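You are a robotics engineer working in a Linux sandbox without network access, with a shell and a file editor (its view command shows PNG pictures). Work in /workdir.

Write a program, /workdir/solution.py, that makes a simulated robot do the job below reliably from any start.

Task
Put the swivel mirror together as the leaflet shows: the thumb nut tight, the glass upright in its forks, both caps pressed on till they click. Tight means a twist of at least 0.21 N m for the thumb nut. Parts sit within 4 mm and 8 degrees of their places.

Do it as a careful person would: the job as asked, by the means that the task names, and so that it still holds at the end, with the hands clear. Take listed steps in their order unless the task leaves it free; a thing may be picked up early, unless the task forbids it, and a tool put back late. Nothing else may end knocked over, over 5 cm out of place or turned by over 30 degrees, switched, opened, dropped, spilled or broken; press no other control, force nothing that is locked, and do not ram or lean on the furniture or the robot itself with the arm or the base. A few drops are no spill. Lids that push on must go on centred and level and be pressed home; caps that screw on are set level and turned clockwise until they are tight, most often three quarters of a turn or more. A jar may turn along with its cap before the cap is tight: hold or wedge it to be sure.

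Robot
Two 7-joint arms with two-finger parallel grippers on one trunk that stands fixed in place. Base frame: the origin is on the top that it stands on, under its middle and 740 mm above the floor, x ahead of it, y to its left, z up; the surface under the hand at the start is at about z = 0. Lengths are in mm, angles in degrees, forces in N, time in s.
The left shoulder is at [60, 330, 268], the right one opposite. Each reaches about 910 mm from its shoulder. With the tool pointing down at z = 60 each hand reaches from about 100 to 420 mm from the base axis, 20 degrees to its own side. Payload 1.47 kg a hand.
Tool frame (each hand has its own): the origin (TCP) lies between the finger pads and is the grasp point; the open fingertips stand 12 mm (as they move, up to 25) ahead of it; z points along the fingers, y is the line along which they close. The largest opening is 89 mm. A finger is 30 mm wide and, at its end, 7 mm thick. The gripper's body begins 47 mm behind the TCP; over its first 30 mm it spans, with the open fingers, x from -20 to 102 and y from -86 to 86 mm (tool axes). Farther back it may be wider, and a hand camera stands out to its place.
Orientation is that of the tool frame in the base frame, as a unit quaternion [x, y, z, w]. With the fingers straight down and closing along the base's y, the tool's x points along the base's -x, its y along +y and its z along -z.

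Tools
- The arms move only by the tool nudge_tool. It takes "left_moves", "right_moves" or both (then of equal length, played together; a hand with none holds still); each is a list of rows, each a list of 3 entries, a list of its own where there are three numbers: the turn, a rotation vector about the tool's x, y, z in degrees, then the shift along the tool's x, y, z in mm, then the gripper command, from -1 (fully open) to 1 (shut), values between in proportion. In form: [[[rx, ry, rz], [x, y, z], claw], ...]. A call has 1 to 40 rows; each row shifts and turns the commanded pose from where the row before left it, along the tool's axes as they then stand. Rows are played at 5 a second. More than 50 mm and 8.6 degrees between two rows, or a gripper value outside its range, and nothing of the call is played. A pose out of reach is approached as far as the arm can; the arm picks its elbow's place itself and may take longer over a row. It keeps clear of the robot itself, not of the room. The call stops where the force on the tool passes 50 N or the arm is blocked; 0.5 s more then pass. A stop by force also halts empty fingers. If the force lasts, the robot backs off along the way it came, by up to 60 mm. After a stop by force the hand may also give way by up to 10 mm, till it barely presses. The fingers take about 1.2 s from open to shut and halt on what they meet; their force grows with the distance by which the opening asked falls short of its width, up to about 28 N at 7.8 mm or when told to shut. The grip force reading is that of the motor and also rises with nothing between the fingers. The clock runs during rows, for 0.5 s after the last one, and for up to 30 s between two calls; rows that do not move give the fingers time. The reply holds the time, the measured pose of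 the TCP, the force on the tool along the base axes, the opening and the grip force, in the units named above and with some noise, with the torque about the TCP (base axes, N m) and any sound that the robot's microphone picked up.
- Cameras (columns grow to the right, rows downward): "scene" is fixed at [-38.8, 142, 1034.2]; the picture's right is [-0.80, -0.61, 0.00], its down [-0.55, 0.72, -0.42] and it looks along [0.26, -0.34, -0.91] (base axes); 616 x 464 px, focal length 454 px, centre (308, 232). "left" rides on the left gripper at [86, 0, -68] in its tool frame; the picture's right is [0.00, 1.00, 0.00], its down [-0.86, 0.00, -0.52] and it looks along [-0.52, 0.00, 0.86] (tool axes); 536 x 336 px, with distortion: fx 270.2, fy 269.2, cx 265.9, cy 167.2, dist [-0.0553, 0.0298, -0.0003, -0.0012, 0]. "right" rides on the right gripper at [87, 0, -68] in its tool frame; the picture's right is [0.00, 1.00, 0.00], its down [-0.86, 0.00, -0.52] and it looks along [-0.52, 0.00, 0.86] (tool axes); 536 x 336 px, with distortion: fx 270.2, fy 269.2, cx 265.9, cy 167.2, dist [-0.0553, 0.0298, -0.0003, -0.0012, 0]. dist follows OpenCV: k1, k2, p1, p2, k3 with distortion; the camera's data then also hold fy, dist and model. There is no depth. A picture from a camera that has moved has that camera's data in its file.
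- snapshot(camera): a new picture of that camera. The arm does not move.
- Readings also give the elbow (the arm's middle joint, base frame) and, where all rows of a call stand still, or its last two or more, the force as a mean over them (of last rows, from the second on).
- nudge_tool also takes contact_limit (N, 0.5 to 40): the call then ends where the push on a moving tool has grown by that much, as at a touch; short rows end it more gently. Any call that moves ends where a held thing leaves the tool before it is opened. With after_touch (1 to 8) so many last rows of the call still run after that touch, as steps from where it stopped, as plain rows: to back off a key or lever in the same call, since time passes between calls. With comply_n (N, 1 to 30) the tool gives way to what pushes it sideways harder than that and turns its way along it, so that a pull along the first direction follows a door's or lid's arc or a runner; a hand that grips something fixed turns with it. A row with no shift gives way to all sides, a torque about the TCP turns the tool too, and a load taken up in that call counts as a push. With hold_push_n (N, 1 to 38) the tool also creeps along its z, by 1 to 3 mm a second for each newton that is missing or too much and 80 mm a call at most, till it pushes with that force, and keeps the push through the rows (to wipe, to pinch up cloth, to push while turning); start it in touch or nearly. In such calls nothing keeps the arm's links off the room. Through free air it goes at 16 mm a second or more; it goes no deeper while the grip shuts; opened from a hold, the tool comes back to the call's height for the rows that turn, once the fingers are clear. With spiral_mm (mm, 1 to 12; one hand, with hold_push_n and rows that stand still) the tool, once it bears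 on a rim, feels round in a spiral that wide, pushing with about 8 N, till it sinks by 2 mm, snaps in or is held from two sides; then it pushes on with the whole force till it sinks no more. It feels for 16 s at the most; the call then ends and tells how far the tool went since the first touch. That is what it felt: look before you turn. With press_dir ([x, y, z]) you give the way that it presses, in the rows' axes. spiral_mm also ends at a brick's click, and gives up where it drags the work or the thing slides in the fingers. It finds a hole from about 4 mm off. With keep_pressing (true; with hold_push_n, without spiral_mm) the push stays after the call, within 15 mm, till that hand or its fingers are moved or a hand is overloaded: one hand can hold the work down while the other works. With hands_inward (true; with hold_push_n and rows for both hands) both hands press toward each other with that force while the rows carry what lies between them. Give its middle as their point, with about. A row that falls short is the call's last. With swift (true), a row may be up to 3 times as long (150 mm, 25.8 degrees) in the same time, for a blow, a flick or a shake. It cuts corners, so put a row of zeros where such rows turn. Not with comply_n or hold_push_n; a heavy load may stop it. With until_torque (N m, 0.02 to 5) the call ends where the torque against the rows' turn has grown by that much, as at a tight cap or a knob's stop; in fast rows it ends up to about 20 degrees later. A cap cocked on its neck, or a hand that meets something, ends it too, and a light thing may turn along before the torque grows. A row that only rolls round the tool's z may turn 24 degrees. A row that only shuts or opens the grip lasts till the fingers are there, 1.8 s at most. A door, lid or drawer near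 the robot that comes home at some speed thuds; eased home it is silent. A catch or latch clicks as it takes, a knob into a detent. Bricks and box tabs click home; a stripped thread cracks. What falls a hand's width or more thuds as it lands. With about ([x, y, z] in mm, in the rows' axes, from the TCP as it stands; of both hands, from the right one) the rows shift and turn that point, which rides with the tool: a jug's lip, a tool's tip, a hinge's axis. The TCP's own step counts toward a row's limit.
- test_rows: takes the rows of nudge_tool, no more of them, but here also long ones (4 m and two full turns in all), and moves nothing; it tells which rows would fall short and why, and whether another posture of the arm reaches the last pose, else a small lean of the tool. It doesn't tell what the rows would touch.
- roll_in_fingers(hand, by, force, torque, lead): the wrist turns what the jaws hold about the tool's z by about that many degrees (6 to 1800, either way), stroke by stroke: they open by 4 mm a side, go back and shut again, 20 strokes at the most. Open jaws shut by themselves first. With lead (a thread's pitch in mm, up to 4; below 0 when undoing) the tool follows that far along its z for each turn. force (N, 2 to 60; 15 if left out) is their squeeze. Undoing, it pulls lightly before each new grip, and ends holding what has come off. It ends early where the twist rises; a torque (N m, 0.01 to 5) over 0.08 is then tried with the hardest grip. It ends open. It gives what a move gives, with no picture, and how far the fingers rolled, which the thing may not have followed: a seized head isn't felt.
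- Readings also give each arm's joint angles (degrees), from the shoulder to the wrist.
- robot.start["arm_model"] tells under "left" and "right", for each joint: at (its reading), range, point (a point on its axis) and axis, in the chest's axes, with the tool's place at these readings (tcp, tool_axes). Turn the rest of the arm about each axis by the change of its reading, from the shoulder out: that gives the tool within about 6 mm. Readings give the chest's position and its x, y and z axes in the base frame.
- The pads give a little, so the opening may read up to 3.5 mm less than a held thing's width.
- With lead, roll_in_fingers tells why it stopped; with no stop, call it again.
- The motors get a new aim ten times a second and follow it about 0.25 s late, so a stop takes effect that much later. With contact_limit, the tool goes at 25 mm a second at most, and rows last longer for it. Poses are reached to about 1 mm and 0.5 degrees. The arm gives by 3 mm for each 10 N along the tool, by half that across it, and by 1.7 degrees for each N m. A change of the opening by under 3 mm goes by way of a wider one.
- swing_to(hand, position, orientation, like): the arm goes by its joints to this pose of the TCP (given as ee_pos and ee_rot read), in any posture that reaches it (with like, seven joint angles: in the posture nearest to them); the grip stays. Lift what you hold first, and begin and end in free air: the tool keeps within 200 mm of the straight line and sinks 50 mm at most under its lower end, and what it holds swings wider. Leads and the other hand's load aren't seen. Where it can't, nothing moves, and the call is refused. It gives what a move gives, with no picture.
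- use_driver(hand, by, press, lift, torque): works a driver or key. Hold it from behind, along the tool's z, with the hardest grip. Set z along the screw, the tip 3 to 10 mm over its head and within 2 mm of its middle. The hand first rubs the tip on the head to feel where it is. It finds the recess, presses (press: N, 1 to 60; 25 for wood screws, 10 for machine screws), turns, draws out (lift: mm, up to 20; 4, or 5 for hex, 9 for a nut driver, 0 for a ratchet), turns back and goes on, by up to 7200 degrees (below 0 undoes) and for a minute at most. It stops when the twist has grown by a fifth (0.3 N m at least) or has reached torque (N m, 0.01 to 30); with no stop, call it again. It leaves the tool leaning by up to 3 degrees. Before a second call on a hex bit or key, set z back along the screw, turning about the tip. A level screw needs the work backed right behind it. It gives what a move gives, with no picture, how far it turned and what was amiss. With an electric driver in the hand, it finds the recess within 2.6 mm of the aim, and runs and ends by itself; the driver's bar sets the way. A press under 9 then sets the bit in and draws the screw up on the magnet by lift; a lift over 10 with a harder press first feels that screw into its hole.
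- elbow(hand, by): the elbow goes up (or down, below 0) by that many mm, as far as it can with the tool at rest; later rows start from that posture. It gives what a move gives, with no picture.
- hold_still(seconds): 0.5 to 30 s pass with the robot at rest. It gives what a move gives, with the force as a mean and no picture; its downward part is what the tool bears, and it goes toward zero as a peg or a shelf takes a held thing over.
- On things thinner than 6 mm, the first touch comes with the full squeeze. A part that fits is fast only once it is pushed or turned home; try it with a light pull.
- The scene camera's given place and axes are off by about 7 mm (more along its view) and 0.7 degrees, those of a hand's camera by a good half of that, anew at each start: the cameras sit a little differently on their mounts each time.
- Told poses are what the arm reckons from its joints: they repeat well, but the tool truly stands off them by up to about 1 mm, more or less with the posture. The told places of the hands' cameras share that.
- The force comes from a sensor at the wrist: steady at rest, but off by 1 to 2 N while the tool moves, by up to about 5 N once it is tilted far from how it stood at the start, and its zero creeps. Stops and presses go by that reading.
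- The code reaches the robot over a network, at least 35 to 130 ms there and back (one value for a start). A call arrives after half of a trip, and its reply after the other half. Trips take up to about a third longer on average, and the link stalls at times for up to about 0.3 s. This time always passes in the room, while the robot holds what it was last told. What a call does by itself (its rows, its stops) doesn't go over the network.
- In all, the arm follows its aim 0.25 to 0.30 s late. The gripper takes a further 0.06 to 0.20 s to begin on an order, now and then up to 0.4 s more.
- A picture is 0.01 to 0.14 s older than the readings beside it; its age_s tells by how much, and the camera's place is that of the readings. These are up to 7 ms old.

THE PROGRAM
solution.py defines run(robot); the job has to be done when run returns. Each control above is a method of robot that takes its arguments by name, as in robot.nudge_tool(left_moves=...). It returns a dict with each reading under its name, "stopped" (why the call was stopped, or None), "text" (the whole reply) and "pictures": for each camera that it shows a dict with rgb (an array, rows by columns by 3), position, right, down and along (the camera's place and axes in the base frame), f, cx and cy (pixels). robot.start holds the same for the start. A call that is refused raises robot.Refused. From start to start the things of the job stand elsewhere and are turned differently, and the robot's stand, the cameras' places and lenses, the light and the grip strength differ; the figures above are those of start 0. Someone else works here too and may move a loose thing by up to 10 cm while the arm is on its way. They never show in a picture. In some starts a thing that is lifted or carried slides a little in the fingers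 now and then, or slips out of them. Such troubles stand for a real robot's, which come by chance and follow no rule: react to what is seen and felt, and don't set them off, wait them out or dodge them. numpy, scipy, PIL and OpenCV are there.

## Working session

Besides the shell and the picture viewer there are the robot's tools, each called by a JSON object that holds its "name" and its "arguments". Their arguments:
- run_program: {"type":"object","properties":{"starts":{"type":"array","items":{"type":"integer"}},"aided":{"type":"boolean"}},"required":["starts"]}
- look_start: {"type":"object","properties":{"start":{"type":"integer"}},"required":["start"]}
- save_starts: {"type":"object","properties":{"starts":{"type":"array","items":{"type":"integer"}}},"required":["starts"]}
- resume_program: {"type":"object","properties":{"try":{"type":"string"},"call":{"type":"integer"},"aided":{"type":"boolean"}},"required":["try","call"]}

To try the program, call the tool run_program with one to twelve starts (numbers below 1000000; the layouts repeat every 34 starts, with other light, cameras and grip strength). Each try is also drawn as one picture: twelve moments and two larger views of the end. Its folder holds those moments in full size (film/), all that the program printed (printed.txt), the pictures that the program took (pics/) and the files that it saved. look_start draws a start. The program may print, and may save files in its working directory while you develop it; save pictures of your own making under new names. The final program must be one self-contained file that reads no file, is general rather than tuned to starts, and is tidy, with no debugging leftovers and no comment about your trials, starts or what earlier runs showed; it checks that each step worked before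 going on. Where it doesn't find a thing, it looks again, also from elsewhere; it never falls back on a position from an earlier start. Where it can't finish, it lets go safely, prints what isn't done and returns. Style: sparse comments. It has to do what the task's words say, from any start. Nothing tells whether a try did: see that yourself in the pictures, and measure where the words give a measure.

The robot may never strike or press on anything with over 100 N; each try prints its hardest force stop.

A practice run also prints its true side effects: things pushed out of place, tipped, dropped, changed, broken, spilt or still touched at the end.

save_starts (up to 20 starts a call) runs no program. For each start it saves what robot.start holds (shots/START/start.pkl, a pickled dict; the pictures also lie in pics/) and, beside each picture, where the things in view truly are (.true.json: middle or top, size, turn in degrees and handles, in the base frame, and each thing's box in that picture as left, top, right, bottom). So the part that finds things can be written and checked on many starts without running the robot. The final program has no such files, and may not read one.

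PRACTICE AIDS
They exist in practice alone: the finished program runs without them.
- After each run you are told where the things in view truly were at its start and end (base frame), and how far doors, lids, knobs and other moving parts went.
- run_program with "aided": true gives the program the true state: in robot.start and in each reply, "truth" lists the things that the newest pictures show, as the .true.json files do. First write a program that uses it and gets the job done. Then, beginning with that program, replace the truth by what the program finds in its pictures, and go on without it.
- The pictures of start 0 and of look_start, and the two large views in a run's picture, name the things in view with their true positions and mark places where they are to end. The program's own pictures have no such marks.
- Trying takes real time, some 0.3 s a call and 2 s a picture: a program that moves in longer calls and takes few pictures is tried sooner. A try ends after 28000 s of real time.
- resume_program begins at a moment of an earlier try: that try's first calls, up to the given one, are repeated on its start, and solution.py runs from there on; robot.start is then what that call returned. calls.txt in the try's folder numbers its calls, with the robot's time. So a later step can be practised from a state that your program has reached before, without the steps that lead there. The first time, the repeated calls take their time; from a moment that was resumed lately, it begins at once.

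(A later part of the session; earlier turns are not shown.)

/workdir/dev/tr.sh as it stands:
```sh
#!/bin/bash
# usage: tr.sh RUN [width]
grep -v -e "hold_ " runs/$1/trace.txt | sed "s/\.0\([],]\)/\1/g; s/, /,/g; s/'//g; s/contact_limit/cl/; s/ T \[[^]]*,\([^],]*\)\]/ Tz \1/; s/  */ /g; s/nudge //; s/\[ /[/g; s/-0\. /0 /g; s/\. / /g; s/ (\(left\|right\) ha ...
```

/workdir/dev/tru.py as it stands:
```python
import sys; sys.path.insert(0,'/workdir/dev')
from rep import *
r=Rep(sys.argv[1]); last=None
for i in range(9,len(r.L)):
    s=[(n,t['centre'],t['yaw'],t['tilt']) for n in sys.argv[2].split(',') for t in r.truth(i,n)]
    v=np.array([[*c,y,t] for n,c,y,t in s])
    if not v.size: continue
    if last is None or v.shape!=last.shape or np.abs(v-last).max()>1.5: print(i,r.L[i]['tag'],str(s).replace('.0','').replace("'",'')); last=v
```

```bash
cd /workdir && dev/tr.sh 025_start189 190 | grep -A48 "DONE fit the cross" | cut -c1-170; echo; dev/tr.sh 025_start170 290 | grep -B9 -A8 "didnt get round"; echo;  dev/tr.sh 025_start190 290 | grep -B6 -A12 "took another"
```

```text
DONE fit the cross bar
PLAN thumb nut left 26.95 tilt 55.00 seat [340 -130 0.] lean 0.00 0.00
#136 286/544 l reach_for/open_to/stay [280.5,171.1,181.1] F [0,-0.2,-0.4] Tz 0 op 48.40 
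PRINT the left arm has no clear way
PLAN thumb nut left 27.07 tilt 55.00 seat [340 -130 0.] lean 0.00 0.00
#137 316/619 l reach_for/open_to/stay [280.5,171.1,181.1] F [0,-0.2,-0.1] Tz 0 op 48.40 
#138 321/626 swing l travel/follow/swing dq 0 q [35,-35,0,114,0,101,-45] [281.1,171.5,431.3] F [-0.3,-0.3,-0.4] Tz -0.01 op 48.40 
#139 323/628 swing l follow/swing/swing dq 7 q [95,-3,-49,134,4,96,54] [194.9,160.3,172.2] F [0.3,0.4,-0.5] Tz 0.07 op 48.40 
#140 325/630 swing l swing/swing/swing dq 2 q [131,10,-80,144,4,94,105] [155.4,220,129] F [0.2,0.5,-0.7] Tz 0.07 op 48.40 
#141 327/632 swing l swing/swing/swing dq 6 q [164,34,-108,153,10,93,149] [149.7,257.8,137.8] F [0.6,0.4,-0.9] Tz 0.07 op 48.40 
#142 328/633 swing l travel/follow/swing dq 6 q [152,16,-94,155,4,81,162] [150.3,257.3,88.7] F [0.5,0.3,-0.4] Tz 0.06 op 48.40 
#144 SNAP 25 left fit/pick/reach_for/look
 track thumb nut 1.00 1.00 1.00 at [146.05 264.81 0.43] 160.73 moved [0.18 -0.73 0.43] 0.00 bare 0.00
#145 332/637 l pick/reach_for/line {cl: 5} [149.8,256.8,53.7] F [0.4,0.3,-0.1] Tz 0.05 op 48.40 
#147 SNAP 26 left fit/pick/reach_for/look
 track thumb nut 1.00 1.00 1.00 at [146.12 264.82 0.7 ] 160.73 moved [0.07 0.01 0.26] 0.00 bare 0.00
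#148 334/642 l pick/reach_for/line {cl: 5} [150.3,256.4,29] F [0.3,0.4,-0.6] Tz 0.05 op 48.40 
#149 336/644 l grip/open_to/stay [150.3,256.3,28.9] F [0.4,0.2,-0.7] Tz 0.06 op 29.10 
#151 SNAP 27 left fit/pick/note_grip/look
#152 339/650 l back_out/rise/line [150.2,256.9,89.2] F [0.4,0.4,-1.6] Tz 0.05 op 29.10 
#153 343/658 swing l travel/follow/swing dq 6 q [164,33,-108,153,10,93,149] [150,257,138.9] F [0.5,0.5,-1.3] Tz 0.06 op 29.10 
#154 344/661 swing l swing/swing/swing dq 1 q [138,16,-80,141,7,97,114] [145.4,201.4,136.8] F [0.5,0.4,-1.4] Tz 0.09 op 29.10 
#155 346/664 swing l swing/swing/swing dq 0 q [112,0,-54,130,5,100,79] [159.9,125,186.1] F [0.3,0.4,-1.2] Tz 0.05 op 29.10 
#156 349/668 swing l follow/swing/swing dq 2 q [58,-34,1,107,1,107,8] [189.6,104.8,470] F [0.1,0.1,-0.9] Tz 0.01 op 29.10 
#157 353/674 swing l travel/follow/swing dq 2 q [33,63,18,60,22,99,-138] [349.2,-130.2,60.8] F [0,0.4,-1.1] Tz 0.07 op 29.10 
#159 SNAP 28 left fit/deliver/measure_seat/look
 slide thumb nut q 1.08 1.08 [0 0 -0.] -0.00
 goal [340 -130 0.]
#160 356/680 l deliver/ease/line {cl: 6} [349.1,-130.3,41.9] F [0.1,0.5,-1.1] Tz 0.09 op 29.10 
#161 359/684 l lower/rise/line {cl: 3} [349.1,-130.6,28.6] F [0.2,0.5,0.2] Tz 0.07 op 29.10 STOP row 14: touch
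 lowered [-0.12 -0.72 0.12]
#162 361/685 l back_out/open_to/stay [349.3,-130.3,28.5] F [0.3,0.2,-0.5] Tz 0.05 op 40.30 
#163 362/687 l back_out/rise/line [349.8,-130.2,61.8] F [0.2,0.4,-0.6] Tz 0.06 op 40.30 
PLAN thumb nut right 3.56 tilt 0.00 seat [280.86 170.68 119.96] lean 0.00 0.00
#164 364/688 r reach_for/open_to/stay [398.4,-420.4,349.6] F [0.2,0.1,-0.4] Tz -0.02 op 48.40 
 make way left 48 [-15 1 0 75 0 104 0.] 355.91 True 427.42
#165 365/690 swing l make_way/follow/swing dq 0 q [31,59,20,60,22,103,-134] [349.5,-130.2,111.6] F [-0.2,0.2,-0.5] Tz 0.05 op 40.30 
#166 367/692 swing l follow/swing/swing dq 1 q [9,30,10,68,11,103,-67] [549.7,132.1,283] F [-0.4,-0.1,-0.4] Tz 0.02 op 40.30 
#167 370/695 swing l follow/swing/swing dq 3 q [-12,1,-3,75,0,104,0] [494.8,445.5,470.5] F [0,-0.7,0.1] Tz 0.01 op 40.30 
#168 372/697 swing r travel/follow/swing dq 1 q [35,-9,1,153,0,36,6] [339.8,-129.9,86.4] F [0.2,-0.1,-0.1] Tz -0.02 op 48.40 
#170 SNAP 29 right fit/pick/reach_for/look
 track thumb nut 0.00 0.00 0.00 at [340 -130 0.] 0.00 moved [0 0 0.] 0.00 bare 1.00
PRINT the thumb nut is not where it was
#171 376/704 swing r travel/follow/swing dq 3 q [37,-10,2,106,0,83,-20] [388.2,-53.8,357.8] F [0.2,-0.1,-0.2] Tz -0.02 op 48.40 
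#173 SNAP 30 right locate/seek/peer/look
found again thumb nut [333.73 -183.67 14.71] 0.84/90 0.84/0 0.83/90 0.83/90 0.83/90 0.82/0
 make way right 47 [-15 -5 0 103 0 83 -0.] 138.07 True 173.05
#174 385/718 swing r make_way/follow/swing dq 0 q [-15,-6,0,103,0,82,0] [495.2,-446,350.1] F [0.1,-0.1,-0.3] Tz -0.02 op 48.40 
#175 387/720 swing l follow/swing/swing dq 1 q [23,14,0,76,0,89,16] [560.9,118.8,365] F [-0.2,-0.2,0] Tz 0.01 op 40.30 

 make way left 64 [30 -18 0 95 0 103 0.] 47.03 True 47.82
#124 245/474 swing l make_way/follow/swing dq 1 q [29,-18,1,95,0,103,0] [363.5,155,469.7] F [0,0.2,-0.3] Tz -0.02 op 34.10 
#125 248/476 swing r travel/follow/swing dq 1 q [78,35,0,92,0,53,4] [189.7,263.9,86.2] F [0.2,0,0.5] Tz -0.01 op 48.40 
#127 SNAP 25 right fit/pick/reach_for/look
 track thumb nut 0.94 0.94 0.94 at [190.14 263.39 0.46] 104.15 moved [0.02 0.06 0.46] -0.00 bare 0.00
#128 251/481 r pick/reach_for/line {cl: 5} [189.7,263.5,51.7] F [0,0.1,0.3] Tz -0.01 op 48.40 
#130 SNAP 26 right fit/pick/reach_for/look
 track thumb nut 0.93 0.93 0.93 at [190.07 263.38 0.37] 104.15 moved [-0.06 -0.01 -0.09] 0.00 bare 0.00
#131 253/484 r pick/reach_for/line {cl: 5} [190,263.7,47.9] F [-0.7,-0.2,0.6] Tz -0.01 op 48.40 right hand out of reach,approached as far as the arm can: row 2 (row 2: the arm would meet the robots body; short by 4.0 mm and 0.0 degrees)
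PRINT the fingers didnt get round the thumb nut
#132 254/485 r back_out/open_to/stay [190,263.7,48] F [-0.5,0.1,0.4] Tz -0.01 op 48.40 
#133 256/486 r back_out/rise/line [189.8,263.1,85.6] F [0.2,-0.1,0.2] Tz -0.02 op 48.40 
PLAN thumb nut right 13.70 tilt -0.00 seat [202.13 -139.01 119.49] lean 0.00 0.00
#134 257/488 r reach_for/open_to/stay [189.8,263.1,85.2] F [0,0.1,0.5] Tz -0.01 op 48.40 
#135 258/489 swing r travel/follow/swing dq 0 q [57,38,26,91,-19,55,0] [190.4,263.8,87] F [-0.1,-0.3,0.3] Tz -0.02 op 48.40 
#137 SNAP 27 right fit/pick/reach_for/look
 track thumb nut 0.96 0.97 0.97 at [190.05 263.2 -0.05] 104.15 moved [-0.03 -0.18 -0.42] 0.00 bare 0.00
#138 262/494 r pick/reach_for/line {cl: 5} [190.2,263.4,50.8] F [-0.1,0,-0.1] Tz -0.01 op 48.40 

#137 swing_to REFUSED it found no way there; nothing moved {hand: left,position: [200.17801349771855,503.28068691337336,191.9209804440068],like: [-6.6983716110169205,0.10297190388449451,-53.90822418287972,129.65583553732546,8.29796224258044,102.28971469945381,119.80788742531053],orientatio
#138 273/525 l swing/swing/trace [200.9,502.9,192.1] F [1.8,0.6,-1.7] Tz -0.21 op 28.10 
#139 275/530 swing l follow/swing/swing dq 0 q [-45,-34,0,106,0,107,86] [243.7,513.4,470.8] F [0.1,0.3,-1] Tz 0.01 op 28.10 
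#140 278/534 swing l follow/swing/swing dq 0 q [-48,-32,4,128,58,35,-1] [452.3,612.6,517.8] F [0.1,-1,-0.5] Tz 0.16 op 28.10 
#141 swing_to REFUSED it found no way there; nothing moved {hand: left,position: [160.0014513822539,691.3430796462567,310.4961025426387],like: [-50.591639384847085,-30.253696637756963,6.98482545031066,149.0057778652338,115.18691062231329,-37.148584631123875,-87.2197698196597],orientation: 
#142 282/542 l swing/swing/trace [159.7,691.2,310.1] F [-1.7,0.5,-0.9] Tz -0.18 op 28.10 
PRINT the left arm took another posture
#143 285/547 swing l follow/swing/swing dq 5 q [-103,-8,34,131,24,57,-81] [265.2,706.7,194.2] F [-0.1,-0.5,-0.7] Tz 0.03 op 28.10 
#144 287/552 swing l follow/swing/swing dq 2 q [-112,47,33,94,0,95,-152] [157.8,708.7,60.7] F [2.1,0.3,-1.1] Tz -0.28 op 28.10 
#146 SNAP 28 left fit/deliver/measure_seat/look
 slide thumb nut q 0.95 0.99 [0.73 0 -0.93] 0.33
 goal [160 700 0.]
#147 290/558 l deliver/ease/line {cl: 6} [158.3,708.4,41.2] F [2,0.3,-0.8] Tz -0.27 op 28.10 
#148 294/563 l lower/rise/line {cl: 3} [158,708,28.1] F [2.1,0,0.4] Tz -0.28 op 28.10 STOP row 14: touch
 lowered [0.04 0.05 1.2 ]
#149 295/564 l back_out/open_to/stay [158,707.9,28] F [2.4,-0.1,-0.1] Tz -0.3 op 41.20 
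#150 296/566 l back_out/rise/line [158,707.5,61] F [2.1,0.3,-0.3] Tz -0.29 op 41.20 
PLAN thumb nut left 3.61 tilt 0.00 seat [353.62 183.61 119.96] lean 0.00 0.00
#151 297/567 l reach_for/open_to/stay [157.9,707.5,60.8] F [1.8,-0.3,-0.4] Tz -0.23 op 48.00 
```

```bash
cd /workdir && export OMP_NUM_THREADS=1; python3 dev/tru.py 025_start189 "thumb nut" | sed -n 1,8p; cat dev/t25.py; dev/tr.sh 025_start174 190 | grep -B22 "doesnt go in" | cut -c1-170;  dev/tr.sh 025_start181 190 | grep -B22 -A14 "doesnt go in" | cut -c1-170
```

```text
9 #32 pick/reach_for [(thumb nut, [146, 264, 8], 60, 0)]
28 #159 deliver/measure_seat [(thumb nut, [340, -130, 40], 124, 0)]
29 #170 pick/reach_for [(thumb nut, [334, -184, 8], 121, 0)]
36 #199 deliver/measure_seat [(thumb nut, [280, 171, 161], -169, 0)]
37 #212 deliver/confirm [(thumb nut, [280, 171, 126], 7, 0)]
40 #263 persist/tighten [(thumb nut, [281, 171, 119], -59, 0)]
from t11 import *
import rep
rep.QUIET[0]=True
LY=layouts()
for s in eval(sys.argv[1]):
    f,j=setup(s,LY); tb=j.table; pl=j.planner; rg=np.random.default_rng(s); o=[]
    for part,ang in (tb.sleeve,90),(tb.bar,90),(tb.nut,180),(tb.caps[0],rg.choice([90,117,180])):
        sv=part.local
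        while True:
            p=frame((rg.uniform(100,700),rg.uniform(-500,500),0),turn(Z*rg.uniform(0,360)))@part.kind.grounded(spin(X*ang))
            if clearance(np.vstack(np.linspace(carry(p,part.kind.corners),p[:3,3],6)),0,tb.solids(part)+j.rig.body)>1: break
        part.local=p; w=part.name[:5]+str(p[:2,3].round()); t0=time.time()
        for k in range(5):
            pn=pl.plan(part)
            if not pn.pick: w+=' NONE'+str([(t.name,round(float(clearance(np.linspace(p[:3,3],p[:3,3]+Z*250,20),0,t.solids)))) for t in tb.things if t is not part and clearance(np.linspace(p[:3,3],p[:3,3]+Z*250,20),0,t.solids)<50]+[round(float(clearance(p[None,:3,3],0,x))) for x in (tb.wall,j.rig.body)]); break
            L=lean(pn.seat.pose[:3,2]); w+=' %s%.0f>%.0f/%.0f'%(pn.pick.arm.name[0],np.degrees(np.arcsin((part.pose@pn.pick.grip)[2,0])),L,pn.cost)
            if min(L,180-L if part.kind in(BAR,SLEEVE) else 180)<45: break
            P=pn.seat.pose; R=turn(unit(np.cross(P[:3,2],Z))*(L-min((90,117 if part.kind is CAP else 90,180),key=lambda a:abs(a-L))))
            part.local=part.kind.grounded(frame(P[:3,3],R@P[:3,:3]))
        part.local=sv; o.append(w+' t%.0f'%(time.time()-t0))
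    print(s,' | '.join(o),flush=True)
#74 107/138 l follow/swing/trace [313.1,-271,238.9] F [0.8,0,-0.2] Tz -0.07 op 23.60 
#75 108/140 swing l travel/follow/swing dq 2 q [93,22,-25,119,14,0,-1] [312.6,-271.8,188.5] F [0.5,-0.1,-0.7] Tz -0.03 op 23.60 
#77 SNAP 18 left fit/deliver/measure_seat/look
 slide dish q 1.08 1.08 [0.01 0 0 ] 0.00
 seat seen 0.00
#78 111/145 swing l travel/follow/swing dq 2 q [48,8,12,134,15,-4,-16] [374.2,-163.9,199.2] F [-0.3,-0.6,-0.8] Tz 0.02 op 23.60 
#80 SNAP 19 left deliver/measure_seat/peer/look
 track foot 0.87 0.87 0.87 at [312.84 -275.77 -0.37] -0.00 moved [-2.01 -0.42 -0.37] -0.00 bare 0.00
#81 114/151 swing l travel/follow/swing dq 5 q [92,21,-24,119,10,0,3] [311.4,-271.9,187.8] F [0.3,0.1,-0.3] Tz -0.04 op 23.60 
 goal [312.84 -275.77 17.63]
#82 115/152 l slide_in/ease/line {cl: 6} [310.8,-271.1,180.1] F [0.4,-0.3,-0.1] Tz -0.01 op 23.60 
#83 116/153 l slide_in/ease/line {cl: 6} [310.3,-272.9,174.5] F [0.3,0,-0.4] Tz -0.03 op 23.60 
#84 117/155 l slide_in/ease/line {cl: 6} [310.3,-271.1,170.2] F [0.5,-0.2,-0.4] Tz -0.03 op 23.60 
#85 118/156 l slide_in/ease/line {cl: 6} [310.7,-271.5,166.4] F [0.5,-0.1,-0.4] Tz -0.04 op 23.60 
#86 120/159 l lower/rise/line {cl: 4.0} [311,-272.5,158.5] F [0.4,0,0.5] Tz -0.02 op 23.60 STOP row 11: touch
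 lowered [0.46 -0.67 106.25]
#87 122/162 l lower/rise/line {cl: 4.0} [310.9,-272.5,158.5] F [0.4,-0.2,0.7] Tz -0.03 op 23.60 STOP row 5: touch
 lowered [0.46 -0.8 106.28]
#88 127/169 l slide_in/push/stay {hold_push_n: 4,press_dir: ..,spiral_mm: 2.5} [312.3,-271.2,146.4] F [0.6,0.1,0.5] Tz -0.05 op 23.60 STOP row 3: it sank and bears again,
#89 128/171 l lower/rise/line {cl: 4.0} [312.3,-271.1,146.4] F [0.4,0.1,0.6] Tz -0.03 op 23.60 STOP row 4: touch
 lowered [1.74 0.57 94.17]
 seated [1.74 0.57 94.17]
PRINT the dish doesnt go in
#61 94/114 swing l travel/follow/swing dq 0 q [69,13,4,138,4,-13,-4] [238.9,-212.5,144.3] F [-0.6,0.3,-1.2] Tz 0.04 op 23.20 
#62 96/116 swing l travel/follow/swing dq 1 q [37,-20,20,165,17,-7,-4] [333,0.7,186.8] F [-0.1,0.4,-1.2] Tz -0.02 op 23.20 
#64 SNAP 16 left fit/deliver/measure_seat/look
 slide dish q 1.07 1.07 [-0.05 0 0 ] 0.00
 seat seen 0.00
#65 99/121 swing l travel/follow/swing dq 6 q [51,-30,-19,169,14,-1,-28] [395.4,108.2,196.9] F [0.4,1,-1.7] Tz -0.07 op 23.20 
#67 SNAP 17 left deliver/measure_seat/peer/look
 track foot 0.88 0.85 0.88 at [336.6 -3.45 -0.06] -0.00 moved [0.3 -0.26 -0.06] 0.00 bare 0.00
#68 102/127 swing l travel/follow/swing dq 3 q [36,-20,22,165,20,-7,-6] [332.9,-0.4,187] F [0,-0.1,-1.3] Tz 0 op 23.20 
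 goal [336.6 -3.45 17.94]
#69 103/128 l slide_in/ease/line {cl: 6} [333.2,0,179.5] F [-0.2,0.3,-1.4] Tz 0 op 23.20 
#70 104/129 l slide_in/ease/line {cl: 6} [332.9,-0.2,173.3] F [-0.4,0.4,-1.2] Tz 0 op 23.20 
#71 105/130 l slide_in/ease/line {cl: 6} [333.8,0.3,170] F [-0.1,0.5,-1.5] Tz -0.02 op 23.20 
#72 106/132 l slide_in/ease/line {cl: 6} [333.1,-0.3,164.9] F [-0.5,0.1,-1.5] Tz 0.02 op 23.20 
#73 108/135 l lower/rise/line {cl: 4.0} [333.4,-0.1,157.3] F [0,1.1,-0.8] Tz -0.04 op 23.20 STOP row 9: touch
 lowered [0.02 0.06 105.73]
#74 110/137 l lower/rise/line {cl: 4.0} [333.4,-0.2,157.3] F [-0.4,1.1,-0.7] Tz -0.02 op 23.20 STOP row 3: touch
 lowered [0.02 -0.04 105.73]
#75 113/142 l slide_in/push/stay {hold_push_n: 4,press_dir: ..,spiral_mm: 2.5} [332.9,0.2,146.1] F [-0.1,0.3,0] Tz 0 op 23.20 STOP row 3: it sank and bears again,or is he
#76 115/144 l lower/rise/line {cl: 4.0} [332.9,0.2,146] F [0,0.2,0.2] Tz -0.01 op 23.20 STOP row 3: touch
 lowered [-0.31 0.22 94.46]
 seated [-0.31 0.22 94.46]
PRINT the dish doesnt go in
#77 116/147 l back_out/rise/line [332.3,0.5,187.1] F [-0.3,0.4,-1.4] Tz -0.01 op 23.20 
#78 119/150 swing l travel/follow/swing dq 3 q [77,-21,-40,162,-42,-6,16] [334.3,0.6,187] F [-0.6,0.3,-1.5] Tz 0.04 op 23.20 
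#80 SNAP 18 left fit/deliver/measure_seat/look
 slide dish q 1.08 1.08 [-0.01 0 0 ] 0.00
 seat seen 0.00
#81 123/157 swing l travel/follow/swing dq 0 q [53,-30,-22,162,47,12,-74] [397.3,109.1,197.3] F [-0.4,0.3,-1.7] Tz 0.01 op 23.20 
#83 SNAP 19 left deliver/measure_seat/peer/look
 track foot 0.89 0.87 0.89 at [336.5 -3.21 0.01] -0.00 moved [-0.09 0.24 0.08] 0.00 bare 0.00
#84 127/164 swing l travel/follow/swing dq 13 q [75,-21,-36,164,-28,-6,6] [334.4,1.2,186.5] F [-0.8,0.5,-1.2] Tz 0.04 op 23.20 
 goal [336.5 -3.21 18.01]
#85 128/166 l slide_in/ease/line {cl: 6} [334.9,0.9,179.2] F [-0.2,0.4,-1.2] Tz 0 op 23.20 
#86 129/167 l slide_in/ease/line {cl: 6} [333,1.3,174.1] F [-0.5,0.5,-1.4] Tz 0.01 op 23.20 
#87 130/168 l slide_in/ease/line {cl: 6} [334.9,0.3,169.7] F [-0.3,0.5,-1.5] Tz 0 op 23.20 
#88 130/169 l slide_in/ease/line {cl: 6} [333.3,1,164.9] F [-0.1,0.2,-1.2] Tz -0.01 op 23.20 
```

```bash
cd /workdir && wc -l src/* && cat src/a_geom.py src/b_arm.py
```

```text
   155 src/a_geom.py
   124 src/b_arm.py
   349 src/c_move.py
   131 src/d_parts.py
   205 src/e_view.py
   277 src/f_table.py
   250 src/g_plan.py
   273 src/h_eyes.py
   329 src/i_job.py
  2093 total
"""Assembles the swivel mirror: dish, sleeve, cross bar, thumb nut, posts, glass, caps."""
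import math
import re
from contextlib import contextmanager, suppress
from copy import copy
from dataclasses import dataclass, replace
from functools import cached_property, partial
from itertools import product

import cv2
import numpy as np
from scipy.sparse.csgraph import dijkstra
from scipy.spatial.transform import Rotation

HANDS = ("left", "right")
X, Y, Z = np.eye(3)


class Trouble(Exception):
    """A step did not work; it may be tried again."""
    weight = 1


class Missing(Trouble):
    """A whole search hasn't turned a thing up."""
    weight = 6


class NoWay(Trouble):
    """An arm can't get to where it is wanted."""


# ---------------------------------------------------------------- geometry

def norm(v):
    return np.linalg.norm(v, axis=-1)


def unit(v):
    return v / np.maximum(norm(v), 1e-9)[..., None]


def turn(vector):
    return Rotation.from_rotvec(vector, degrees=True).as_matrix()


def turn_of(matrix):
    return Rotation.from_matrix(matrix).as_rotvec(degrees=True)


def frame(place=(0, 0, 0), axes=np.eye(3)):
    pose = np.eye(4)
    pose[:3, :3], pose[:3, 3] = axes, place
    return pose


def spin(vector):
    return frame(axes=turn(vector))


def inv(pose):
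    return np.linalg.inv(pose)


def carry(pose, points):
    return np.asarray(points, float) @ pose[:3, :3].T + pose[:3, 3]


def raised(pose, by):
    return frame(Z * by) @ pose


def heading(v):
    return math.degrees(math.atan2(v[1], v[0]))


def lean(v):
    """Angle between a unit vector and the vertical."""
    return math.degrees(math.acos(np.clip(v[2], -1, 1)))


def wrap(angle, period=360.0):
    return (angle + period / 2) % period - period / 2


@dataclass(eq=False)
class Solid:
    """A box, or a body of revolution about its own z."""
    pose: np.ndarray
    half: tuple
    is_round: bool
    corners: np.ndarray
    outlined: bool = True

    def at(self, pose):
        return type(self)(pose @ self.pose, self.half, self.is_round, carry(pose, self.corners), self.outlined)

    def distance(self, points):
        p = np.abs((points - self.pose[:3, 3]) @ self.pose[:3, :3])
        if self.is_round:
            gaps = [np.hypot(p[..., 0], p[..., 1]) - self.half[0], p[..., 2] - self.half[2]]
        else:
            gaps = [p[..., i] - self.half[i] for i in range(3)]
        return np.sqrt(sum(np.maximum(g, 0) ** 2 for g in gaps)) + np.minimum(np.maximum.reduce(gaps), 0)

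    def hides(self, points, eye):
        """Which of the lines from the points to the eye pass through it."""
        start = (points - self.pose[:3, 3]) @ self.pose[:3, :3]
        way = (eye - points) @ self.pose[:3, :3] + 1e-9
        half = np.array(self.half) - 0.2
        middle, span = -start / way, half / np.abs(way)
        if self.is_round:
            square = (way[:, :2] ** 2).sum(1, keepdims=True)
            middle[:, :2] = -(start * way)[:, :2].sum(1, keepdims=True) / square
            inside = half[0] ** 2 - ((start + middle * way)[:, :2] ** 2).sum(1, keepdims=True)
            span[:, :2] = np.sqrt(np.maximum(inside, 0) / square)
        return np.maximum((middle - span).max(1), 0) < np.minimum((middle + span).min(1), 1)


def box(length, width, z0, z1, x=0.0, y=0.0):
    middle, half = (x, y, (z0 + z1) / 2), (length / 2, width / 2, (z1 - z0) / 2)
    return Solid(frame(middle), half, False, middle + np.array(list(product((-1, 1), repeat=3))) * half)


def lathe(*profile, shape=Solid):
    """A convex body of revolution from (radius, height) pairs."""
    radii, heights = np.array(profile, float).T
    angles = np.linspace(0, 2 * math.pi, 48, endpoint=False)
    corners = np.vstack([np.c_[r * np.cos(angles), r * np.sin(angles), np.full(48, z)] for r, z in profile])
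    return shape(frame(Z * (heights.min() + heights.max()) / 2), (radii.max(), radii.max(), np.ptp(heights) / 2),
                 True, corners)


def drum(radius, z0, z1, x=0.0, y=0.0):
    return lathe((radius, z0), (radius, z1)).at(frame((x, y, 0)))


def wall(yaw, distance):
    return box(600, 4000, 0, 1500, distance + 300).at(spin(Z * yaw))


def clearance(centres, radii, solids):
    """Least gap between the balls (..., n, 3) and the solids."""
    gap = np.full(centres.shape[:-2], 999.0)
    for solid in solids:
        gap = np.minimum(gap, (solid.distance(centres) - radii).min(-1))
    return gap


def ball_gap(centres, radii, others, other_radii):
    square = ((centres ** 2).sum(-1)[..., :, None] + (others ** 2).sum(-1)[..., None, :]
              - 2 * centres @ np.swapaxes(others, -1, -2))
    return (np.sqrt(np.maximum(square, 0)) - radii[:, None] - other_radii).min((-1, -2))


# ---------------------------------------------------------------- the robot's shape

FULL_OPENING = 89.0
ELBOW_ROOM = 148.0      # no wall stands nearer to a shoulder
MAST = [drum(48, 0, 100), box(170, 54, 85, 118, x=-28),
        drum(22, 0, 900).at(frame((-8, 0, 110), turn(Y * -14)))]


def tip_reach(opening):
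    """How far the fingertips stand ahead of the TCP."""
    return float(np.interp(opening, (0, 20, 44, 66, 89), (23.6, 24.0, 22.5, 18.5, 11.0)))


def pad_pose(opening):
    return frame(Z * (tip_reach(opening) - 8))


def hand_balls(opening):
    """The gripper with its camera as balls (x, y, z, radius) in the tool frame."""
    tip, pad = tip_reach(opening), opening / 2
    balls = []
    for side in (-1, 1):
        for x in (-11.5, 0, 11.5):
            balls += [(x, side * (pad + 3.5), tip - back, 3.8) for back in (3.3, 12, 22)]
        for x in (-8, 8):
            balls += [(x, side * (pad + 8), tip - back, 8) for back in (24, 38, 52)]
        balls += [(0, side * (pad + 24), tip - 68, 20), (0, side * (pad / 2 + 38), -75, 24),
                  (0, side * 15, -68, 21), (0, side * 22, -108, 37)]
    balls += [(0, 0, -145, 44), (94, 0, -80, 23), (72, 0, -106, 9), (55, 0, -120, 9), (-48, 0, -103, 30)]
    return np.array(balls, float)


class Chain:
    """Kinematics of one arm; postures are in degrees and come in batches."""

    def __init__(self, model, chest):
        self.zero = np.array(model["at"], float)
        self.low, self.high = np.array(model["range"], float).T
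        self.points = carry(chest, model["point"])
        self.axes = unit(np.array(model["axis"], float) @ chest[:3, :3].T)
        axes = Rotation.from_matrix(np.array(model["tool_axes"], float).T).as_matrix()
        self.tool = chest @ frame(model["tcp"], axes)
        self.shoulder = self.points[0]
        self.sense = np.sign(self.axes[0, 2])
        self.cross = np.cross(np.eye(3), self.axes[:, None, :])

    def forward(self, postures):
        angles = np.radians(np.atleast_2d(postures) - self.zero)
        sin, cos = np.sin(angles)[..., None, None], np.cos(angles)[..., None, None]
        steps = np.eye(3) + sin * self.cross + (1 - cos) * (self.cross @ self.cross)
        rot, shift = np.tile(np.eye(3), (len(angles), 1, 1)), np.zeros((len(angles), 3))
        points, axes = [], []
        for i in range(7):
            points.append(rot @ self.points[i] + shift)
            axes.append(rot @ self.axes[i])
            rot = rot @ steps[:, i]
            shift = points[-1] - rot @ self.points[i]
        tools = np.tile(np.eye(4), (len(angles), 1, 1))
        tools[:, :3, :3], tools[:, :3, 3] = rot, shift
        return tools @ self.tool, np.stack(points, 1), np.stack(axes, 1)

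    def solve(self, goals, seeds, rounds=25, margin=3.0):
        """Postures near the seeds that reach the goals, and which of them do."""
        q = np.array(np.atleast_2d(seeds), float)
        goals = np.broadcast_to(goals, (len(q), 4, 4))
        todo = np.arange(len(q))
        for _ in range(rounds):
            tools, points, axes = self.forward(q[todo])
            twist = Rotation.from_matrix(goals[todo, :3, :3] @ tools[:, :3, :3].transpose(0, 2, 1)).as_rotvec()
            error = np.hstack([(goals[todo, :3, 3] - tools[:, :3, 3]) / 300, twist])
            jac = np.concatenate([np.cross(axes, tools[:, None, :3, 3] - points) / 300, axes], 2)
            short = norm(error) > 4e-4
            todo, jac, error = todo[short], jac[short], error[short]
            if not len(todo):
                break
            damping = (1e-5 + 0.03 * norm(error) ** 2)[:, None, None] * np.eye(6)
            step = np.degrees(jac @ np.linalg.solve(jac.transpose(0, 2, 1) @ jac + damping, error[..., None]))[..., 0]
            q[todo] += step * np.minimum(1, 35 / np.abs(step).max(1, keepdims=True))
            q[:, :6] = np.clip(q[:, :6], self.low[:6] + margin, self.high[:6] - margin)
        q[:, 6] = wrap(q[:, 6])
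        reached = (q[:, 6] > self.low[6] + margin) & (q[:, 6] < self.high[6] - margin)
        reached[todo] = False
        return q, reached

    def elbow_up(self, goals):
        """Seed postures with the arm in the upright plane through the wrist."""
        way = goals[:, :3, 3] - 247 * goals[:, :3, 2] - self.shoulder
        bend = np.clip(np.hypot(way[:, 0], way[:, 1]) / 700, 0.3, 1)
        q = np.zeros((len(goals), 7))
        q[:, 0] = self.sense * np.degrees(np.arctan2(way[:, 1], way[:, 0]))
        q[:, 1], q[:, 3] = 130 * bend - 75, 215 - 150 * bend
        q[:, 5] = 180 - q[:, 1] - q[:, 3]
        tools, _, axes = self.forward(q)
        have, want = tools[:, :3, 1], goals[:, :3, 1]
        q[:, 6] = np.degrees(np.arctan2((np.cross(have, want) * axes[:, 6]).sum(1), (have * want).sum(1)))
        return q

    def link_balls(self, postures):
        """Tool poses, and the arm's links as balls from the shoulder out."""
        tools, p, a = self.forward(postures)
        a = self.sense * a
        shoulder, elbow, wrist, flange = p[:, 1], p[:, 3], p[:, 4], p[:, 6]
        upper, fore, ahead = unit(p[:, 2] - shoulder), a[:, 4], tools[:, :3, 2]
        crook = wrist - 265 * fore
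        balls = [(shoulder, 56), (shoulder + 72 * a[:, 1], 52),
                 (shoulder + 72 * a[:, 1] + 60 * upper, 48), (shoulder + 55 * a[:, 1] + 115 * upper, 50),
                 (shoulder + 125 * upper, 52), (shoulder + 190 * upper, 50), (shoulder + 245 * upper, 50),
                 (elbow, 56), (elbow - 72 * a[:, 3], 50), ((elbow + crook) / 2 - 80 * a[:, 3], 40),
                 (crook - 55 * a[:, 3], 48), (crook, 50), (wrist - 205 * fore, 46), (wrist - 150 * fore, 46),
                 (wrist - 105 * fore - 45 * a[:, 5], 36), (wrist - 55 * fore - 62 * a[:, 5], 38),
                 (wrist - 55 * a[:, 5], 44), (wrist - 15 * a[:, 5], 44), (wrist + 25 * a[:, 5], 46),
                 (flange - 105 * ahead, 50), (flange - 50 * ahead, 44)]
        return tools, np.stack([b[0] for b in balls], 1), np.array([b[1] for b in balls], float)

    def shoulder_sweep(self):
        x, y, z = self.shoulder
        return drum(140, z - 60, z + 180, x, y)

    def column(self):
        x, y, z = self.shoulder
        return [drum(64, 0, 12, x, y), drum(48, 0, z, x, y), drum(60, z - 50, z + 56, x, y),
                box(50, 50, 15, 60, x - 65, y)]
```

```bash
cd /workdir && cat src/c_move.py
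```

```text
# ---------------------------------------------------------------- moving

CRUISE = 135.0      # long moves pass over all loose parts, wherever they stand


def aim(yaw, tilt=0.0):
    """Tool axes with the camera on the side of yaw and the fingers tipped that way by tilt."""
    return turn(Z * yaw) @ turn(Y * -tilt) @ np.diag([1.0, -1.0, -1.0])


def sweep(stops, step):
    """Postures along the straight ways between the stops."""
    return np.vstack([np.linspace(a, b, int(np.abs(b - a).max() / step) + 2) for a, b in zip(stops, stops[1:])])


class Arm:
    def __init__(self, rig, name):
        start = rig.robot.start
        self.rig, self.name = rig, name
        self.chain = Chain(start["arm_model"][name], frame(start["chest position"], np.array(start["chest axes"]).T))
        self.side = np.sign(self.chain.shoulder[1])
        self.claw = -1.0
        self.load = None
        self.load_pose = None
        self.first_seen = None      # the load's pose as the camera saw it before the lift
        self.load_bias = None       # how the camera misjudges that pose
        self.aimed = self.pose
        self.way_out = None         # height and opening that free the hand from its work
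        self.shunned = []           # postures that gave trouble

    def read(self, what):
        return np.array(self.rig.state[f"{self.name}_{what}"], float)

    @property
    def pose(self):
        return frame(self.read("ee_pos"), Rotation.from_quat(self.read("ee_rot")).as_matrix())

    @property
    def posture(self):
        return self.read("joint angles")

    @property
    def opening(self):
        return float(self.read("opening"))

    @property
    def roll(self):
        """The last joint's angle, growing with turns about the tool's z."""
        return self.chain.sense * self.posture[6]

    @property
    def other(self):
        return next(arm for arm in self.rig.arms if arm is not self)

    def tool_balls(self, opening=None, part=None, part_pose=None):
        if opening is None:
            opening, part, part_pose = self.opening, self.load, self.load_pose
        balls = hand_balls(opening)
        if part is None:
            return balls
        held = np.array(part.kind.balls, float)
        return np.vstack([balls, np.c_[carry(part_pose, held[:, :3]), held[:, 3]]])

    def balls(self, postures, tool_balls):
        tools, centres, radii = self.chain.link_balls(postures)
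        ends = tool_balls[:, :3] @ tools[:, :3, :3].transpose(0, 2, 1) + tools[:, None, :3, 3]
        return np.concatenate([centres, ends], 1), np.r_[radii, tool_balls[:, 3]]

    def room(self, postures, tool_balls, solids, mind_other=False):
        """Least gap to the table, the solids and the robot itself, for each posture."""
        centres, radii = self.balls(postures, tool_balls)
        gaps = [(centres[..., 2] - radii).min(1) * 4 + 4,
                clearance(centres[:, 5:], radii[5:], solids),
                clearance(centres[:, 5:], radii[5:], MAST + self.other.chain.column()) - 6,
                clearance(centres[:, 10:], radii[10:], self.chain.column()) - 18,
                ball_gap(centres[:, 13:], radii[13:], centres[:, :6], radii[:6])]
        if mind_other:
            others, other_radii = self.other.balls(self.other.posture, self.other.tool_balls())
            gaps.append(ball_gap(centres, radii, others[:, 1:], other_radii[1:]) - 12)
        return np.minimum.reduce(gaps)

    def strain(self, postures):
        """A cost for postures near a limit, stretched or with the elbow swung out."""
        spare = np.minimum(postures - self.chain.low, self.chain.high - postures)
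        return ((np.maximum(0, 1 - spare / [25, 20, 20, 10, 20, 20, 30]) ** 2).sum(1) * 4
                + np.maximum(0, 1 - (postures[:, 3] - 23) / 35) ** 2 * 6
                + (np.abs(postures[:, 2]) + np.abs(postures[:, 4])) / 150 + np.abs(postures[:, 6]) / 600)

    def rate(self, goals, lift, tool_balls, solids):
        """For each goal: the cost of working at it and up to lift above it, and the posture up there."""
        goals = np.array(goals)
        costs, tops = np.full(len(goals), np.inf), np.zeros((len(goals), 7))
        ends = tool_balls[:, :3] @ goals[:, :3, :3].transpose(0, 2, 1) + goals[:, None, :3, 3]
        open_goals = ((clearance(ends, tool_balls[:, 3], solids + MAST) > 1)
                      & (norm(goals[:, :3, 3] - 247 * goals[:, :3, 2] - self.chain.shoulder) < 730))
        for swivel in (0, 40, -40, 85, -85):
            which = np.flatnonzero(open_goals & (costs > 3))
            if not len(which):
                break
            q = self.chain.elbow_up(goals[which]) + swivel * np.array([-0.8, 0, 1, 0, 0, 0, 0])
            cost = np.zeros(len(which))
            for height in np.linspace(0, lift, 3):
                new, reached = self.chain.solve(raised(goals[which], height), q)
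                reached &= (np.abs(new - q).max(1) < 50) | (height == 0)
                which, q, cost = which[reached], new[reached], cost[reached]
                if not len(which):
                    break
                gap = self.room(q, tool_balls, solids)
                crowds = clearance(*self.balls(q, tool_balls), [self.other.chain.shoulder_sweep()]) < 5
                effort = self.strain(q) + 30 / np.clip(gap, 1, 30) + 10 * crowds
                cost = np.maximum(cost, np.where(gap > 1, effort, np.inf))
            else:
                for posture, joints in product(self.shunned, (4, 7)):
                    cost += 3 * (np.abs(q - posture)[:, :joints].max(1) < 25)
                better = cost < costs[which]
                costs[which[better]], tops[which[better]] = cost[better], q[better]
        return costs, tops

    def roll_range(self, solids):
        """How far the open hand can roll either way from here."""
        ends = []
        for end in (-165, 165):
            rolls = np.linspace(self.roll, end, 60)
            postures = np.c_[np.tile(self.posture[:6], (60, 1)), self.chain.sense * rolls]
            room = self.room(postures, hand_balls(45), solids, True)
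            ends.append(rolls[np.cumprod(room >= min(10, room[0])).sum() - 1])
        return ends

    def play(self, rows, **options):
        moves = [[[float(a) for a in spin_by], [float(a) for a in shift], self.claw] for spin_by, shift in rows]
        reply = self.rig.call("nudge_tool", **{f"{self.name}_moves": moves}, **options)
        for spin_by, shift in rows:
            self.aimed = self.aimed @ frame(shift, turn(spin_by))
        gave_way = reply["stopped"] or options.keys() & {"hold_push_n", "comply_n"}
        if gave_way or norm((self.aimed - self.pose)[:3, 3]) > 4:
            self.aimed = self.pose
        return reply

    def line(self, goal, step=25.0, **options):
        """Moves the tool straight to the goal, step mm to a row."""
        pose = self.aimed
        twist, way = turn_of(pose[:3, :3].T @ goal[:3, :3]), goal[:3, 3] - pose[:3, 3]
        count = int(np.clip(math.ceil(max(norm(way) / step, norm(twist) / 7)), 1, 40))
        rows = [(twist / count, way / count @ pose[:3, :3] @ turn(twist * i / count)) for i in range(count)]
        return self.play(rows, **options)

    def trace(self, poses):
        """Takes the tool through closely spaced poses."""
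        rows, pose = [], self.aimed
        for count, goal in enumerate(poses, 1):
            step = inv(pose) @ goal
            if norm(step[:3, 3]) > 22 or norm(turn_of(step[:3, :3])) > 6 or count == len(poses):
                rows.append((turn_of(step[:3, :3]), step[:3, 3]))
                pose = goal
        for first in range(0, len(rows), 40):
            reply = self.play(rows[first:first + 40])
            if reply["stopped"]:
                break
        return reply

    def rise(self, by, step=25.0, **options):
        return self.line(raised(self.aimed, by), step, **options)

    def above(self, place):
        """How far the load is above the place."""
        return (self.pose @ self.load_pose - place)[2, 3]

    def ease(self, place, heights=(14, 8, 4, 0)):
        """Brings the load to the place in stages, making up for what the joints fall short; False at a touch."""
        offset = np.zeros(3)
        for height in heights:
            stage = raised(place, height)
            if self.line(frame(offset) @ stage @ inv(self.load_pose), 8, contact_limit=6)["stopped"]:
                return False
            offset += (stage - self.pose @ self.load_pose)[:3, 3]
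        return True

    def push(self, force, rows, **options):
        self.stay(rows, hold_push_n=force, press_dir=(-self.pose[2, :3]).tolist(), **options)

    def resists(self, way):
        """Whether what the hand holds stays put under a light pull that way."""
        start = self.pose
        held = bool(self.line(frame(way * 5) @ self.aimed, 0.6, contact_limit=3)["stopped"])
        self.line(start, 2)
        return held

    def stay(self, rows=1, **options):
        return self.play([(np.zeros(3), np.zeros(3))] * rows, **options)

    def open_to(self, opening):
        self.claw = float(np.clip(1 - 2 * opening / FULL_OPENING, -1, 1))
        return self.stay()

    def back_out(self):
        """Goes straight up from the work; an empty hand lets go first."""
        if self.way_out:
            height, opening = self.way_out
            if self.load is None:
                self.open_to(opening)
            self.rise(max(height - self.pose[2, 3], 1), 10)
            self.way_out = None

    @cached_property
    def stations(self):
        """Easy postures all round the shoulder, with the tool pointing down."""
        goals = np.array([frame(self.chain.shoulder * (1, 1, 0) + turn(Z * way) @ (out, 0, height), aim(way))
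                          for way in self.chain.sense * np.arange(-120, 76, 15)
                          for out in (260, 350, 450) for height in (240, 350, 470)])
        postures, reached = self.chain.solve(goals, self.chain.elbow_up(goals))
        return postures[reached]

    def route(self, goal, solids, mind_other=True):
        """Postures from the present one to the goal, with clear ways between them; None if there are none."""
        ends, tool_balls = np.array([self.posture, goal]), self.tool_balls()
        tools = self.chain.forward(ends)[0]
        end_room = self.room(ends, tool_balls, solids, mind_other)
        if end_room[1] < 0:
            return None

        def lowest(poses):
            return (poses[:, 2, :3] @ tool_balls[:, :3].T - tool_balls[:, 3]).min(1) + poses[:, 2, 3]

        def clear(postures):
            poses = self.chain.forward(postures)[0]
            away = poses[:, None, :3, 3] - tools[:, :3, 3]
            floor = np.minimum(CRUISE, (lowest(tools) - 40 + norm(away[..., :2])).min(1))
            wanted = np.minimum(18, (np.minimum(end_room - 1, end_room * 0.7) + norm(away) * 0.07).min(1))
            return (lowest(poses) > floor) & (self.room(postures, tool_balls, solids, mind_other) > wanted)

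        lifted = np.array([raised(tool, by) for by in (50, 100, 160, 250) for tool in tools])
        lifts, reached = self.chain.solve(lifted, np.tile(ends, (4, 1)))
        stops = np.vstack([lifts[reached], self.stations + np.eye(7)[6] * ends[:, 6].mean()])
        stops = np.vstack([ends, stops[clear(stops)]])
        lengths = 12 + norm((stops[:, None] - stops) * (1, 1, 0.8, 0.8, 0.4, 0.4, 0.1))
        checked = set()
        for _ in range(600):
            before = dijkstra(lengths, indices=0, return_predecessors=True)[1]
            path = [1]
            while path[0] > 0:
                path.insert(0, before[path[0]])
            if path[0] < 0:
                return None
            for a, b in zip(path, path[1:]):
                if (a, b) not in checked and not clear(sweep(stops[[a, b]], 1.5)).all():
                    lengths[a, b] = lengths[b, a] = np.inf
                    # Ways like the blocked one are likely blocked too.
                    lengths[a] += norm(stops - stops[b]) < 40
                    lengths[:, b] += norm(stops - stops[a]) < 40
                    break
                checked.add((a, b))
            else:
                return stops[path]
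        return None

    def swing(self, goal):
        """Goes straight in the joints, in pieces that bulge little from a straight line."""
        start = self.posture
        if np.abs(goal - start).max() < 0.3:
            return
        first, middle, last = self.chain.forward(np.linspace(start, goal, 3))[0]
        bulge = middle[:3, 3] - (first[:3, 3] + last[:3, 3]) / 2
        if norm(bulge) > 90 or bulge[2] < -25:
            self.swing((start + goal) / 2)
            self.swing(goal)
            return
        try:
            reply = self.rig.call("swing_to", hand=self.name, position=last[:3, 3].tolist(), like=goal.tolist(),
                                  orientation=Rotation.from_matrix(last[:3, :3]).as_quat().tolist())
        except NoWay:
            reply = self.trace(self.chain.forward(sweep([start, goal], 0.4))[0])
        self.aimed = last
        if reply["stopped"] or norm(self.pose[:3, 3] - last[:3, 3]) > 12:
            self.aimed = self.pose
            raise Trouble(f"the {self.name} arm was held up on its way: {reply['stopped']}")

    def make_way(self, route, solids):
        """Moves aside if the other arm needs the room for its route."""
        centres, radii = self.other.balls(sweep(route, 6), self.other.tool_balls())
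        rests = self.stations[self.chain.forward(self.stations)[0][:, 2, 3] > 300]
        rests = np.vstack([self.posture, rests[self.room(rests, self.tool_balls(), solids) > 15]])
        own, own_radii = self.balls(rests, self.tool_balls())
        gaps = np.min([ball_gap(own[:, 1:], own_radii[1:], at, radii) for at in centres], 0)
        merits = (np.minimum(gaps, 50) * 3 + np.minimum(gaps, 110) + 30 * (np.arange(len(rests)) == 0)
                  - np.abs(rests - self.posture)[:, :4].max(1) / 5 - np.abs(rests[:, 0] + 15) / 4)
        for index in np.argsort(-merits)[:5]:
            aside = self.route(rests[index], solids) if index else []
            note('  make way', self.name, index, rests[index].round(), gaps[index], aside is not None, gaps.max()) if index or gaps[0] < 50 else 0  #D
            if aside is not None:
                self.follow(aside)
                return

    def follow(self, route):
        for posture in route[1:]:
            self.swing(posture)
            if norm(np.subtract(*self.chain.link_balls([self.posture, posture])[1])).max() > 120:
                raise NoWay(f"the {self.name} arm took another posture")

    def claim_route(self, goal, onward, solids):
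        routes = (self.route(goal, solids + more, False) for more in ([self.other.chain.shoulder_sweep()], []))
        route = next((route for route in routes if route is not None), goal)
        self.other.make_way(np.vstack([route, onward]), solids)
        return self.route(goal, solids)

    def travel(self, goal, solids, sink=0.0):
        """Goes to the posture, with room to sink that far from it."""
        below = self.chain.solve(raised(self.chain.forward(goal)[0], -sink), goal)[0]
        self.shunned.append(goal)
        route = self.claim_route(goal, below, solids)
        if route is None:
            # The arms may be in each other's way.
            self.make_way(self.other.stations[np.abs(self.other.stations[:, 0] - 30) < 5], solids)
            route = self.claim_route(goal, below, solids)
        if route is None:
            raise NoWay(f"the {self.name} arm has no clear way")
        self.follow(route)
        self.shunned.pop()


class Rig:
    """The robot's controls, with the newest readings."""

    def __init__(self, robot):
        self.robot, self.state = robot, robot.start
        self.arms = [Arm(self, name) for name in HANDS]
        self.clicks = 0

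    def call(self, control, **arguments):
        try:
            self.state = getattr(self.robot, control)(**arguments)
        except self.robot.Refused as refusal:
            raise NoWay(f"{control} was refused: {refusal}") from None
        self.clicks += bool(re.search(r"heard:.*(snap|click)", self.state["text"]))
        for arm in self.arms:
            part = arm.load
            if part is not None and arm.opening < min(part.kind.width, part.kind.height) * 0.6:
                arm.load, arm.way_out = None, arm.way_out or (arm.pose[2, 3], part.kind.width)
                part.lose(arm.pose[:3, 3])
                raise Trouble(f"the {part.name} slipped out of the {arm.name} hand")
        return self.state

    def settle(self, seconds=0.5):
        return self.call("hold_still", seconds=seconds)

    @property
    def body(self):
        return MAST + [solid for arm in self.arms for solid in arm.chain.column()]
```

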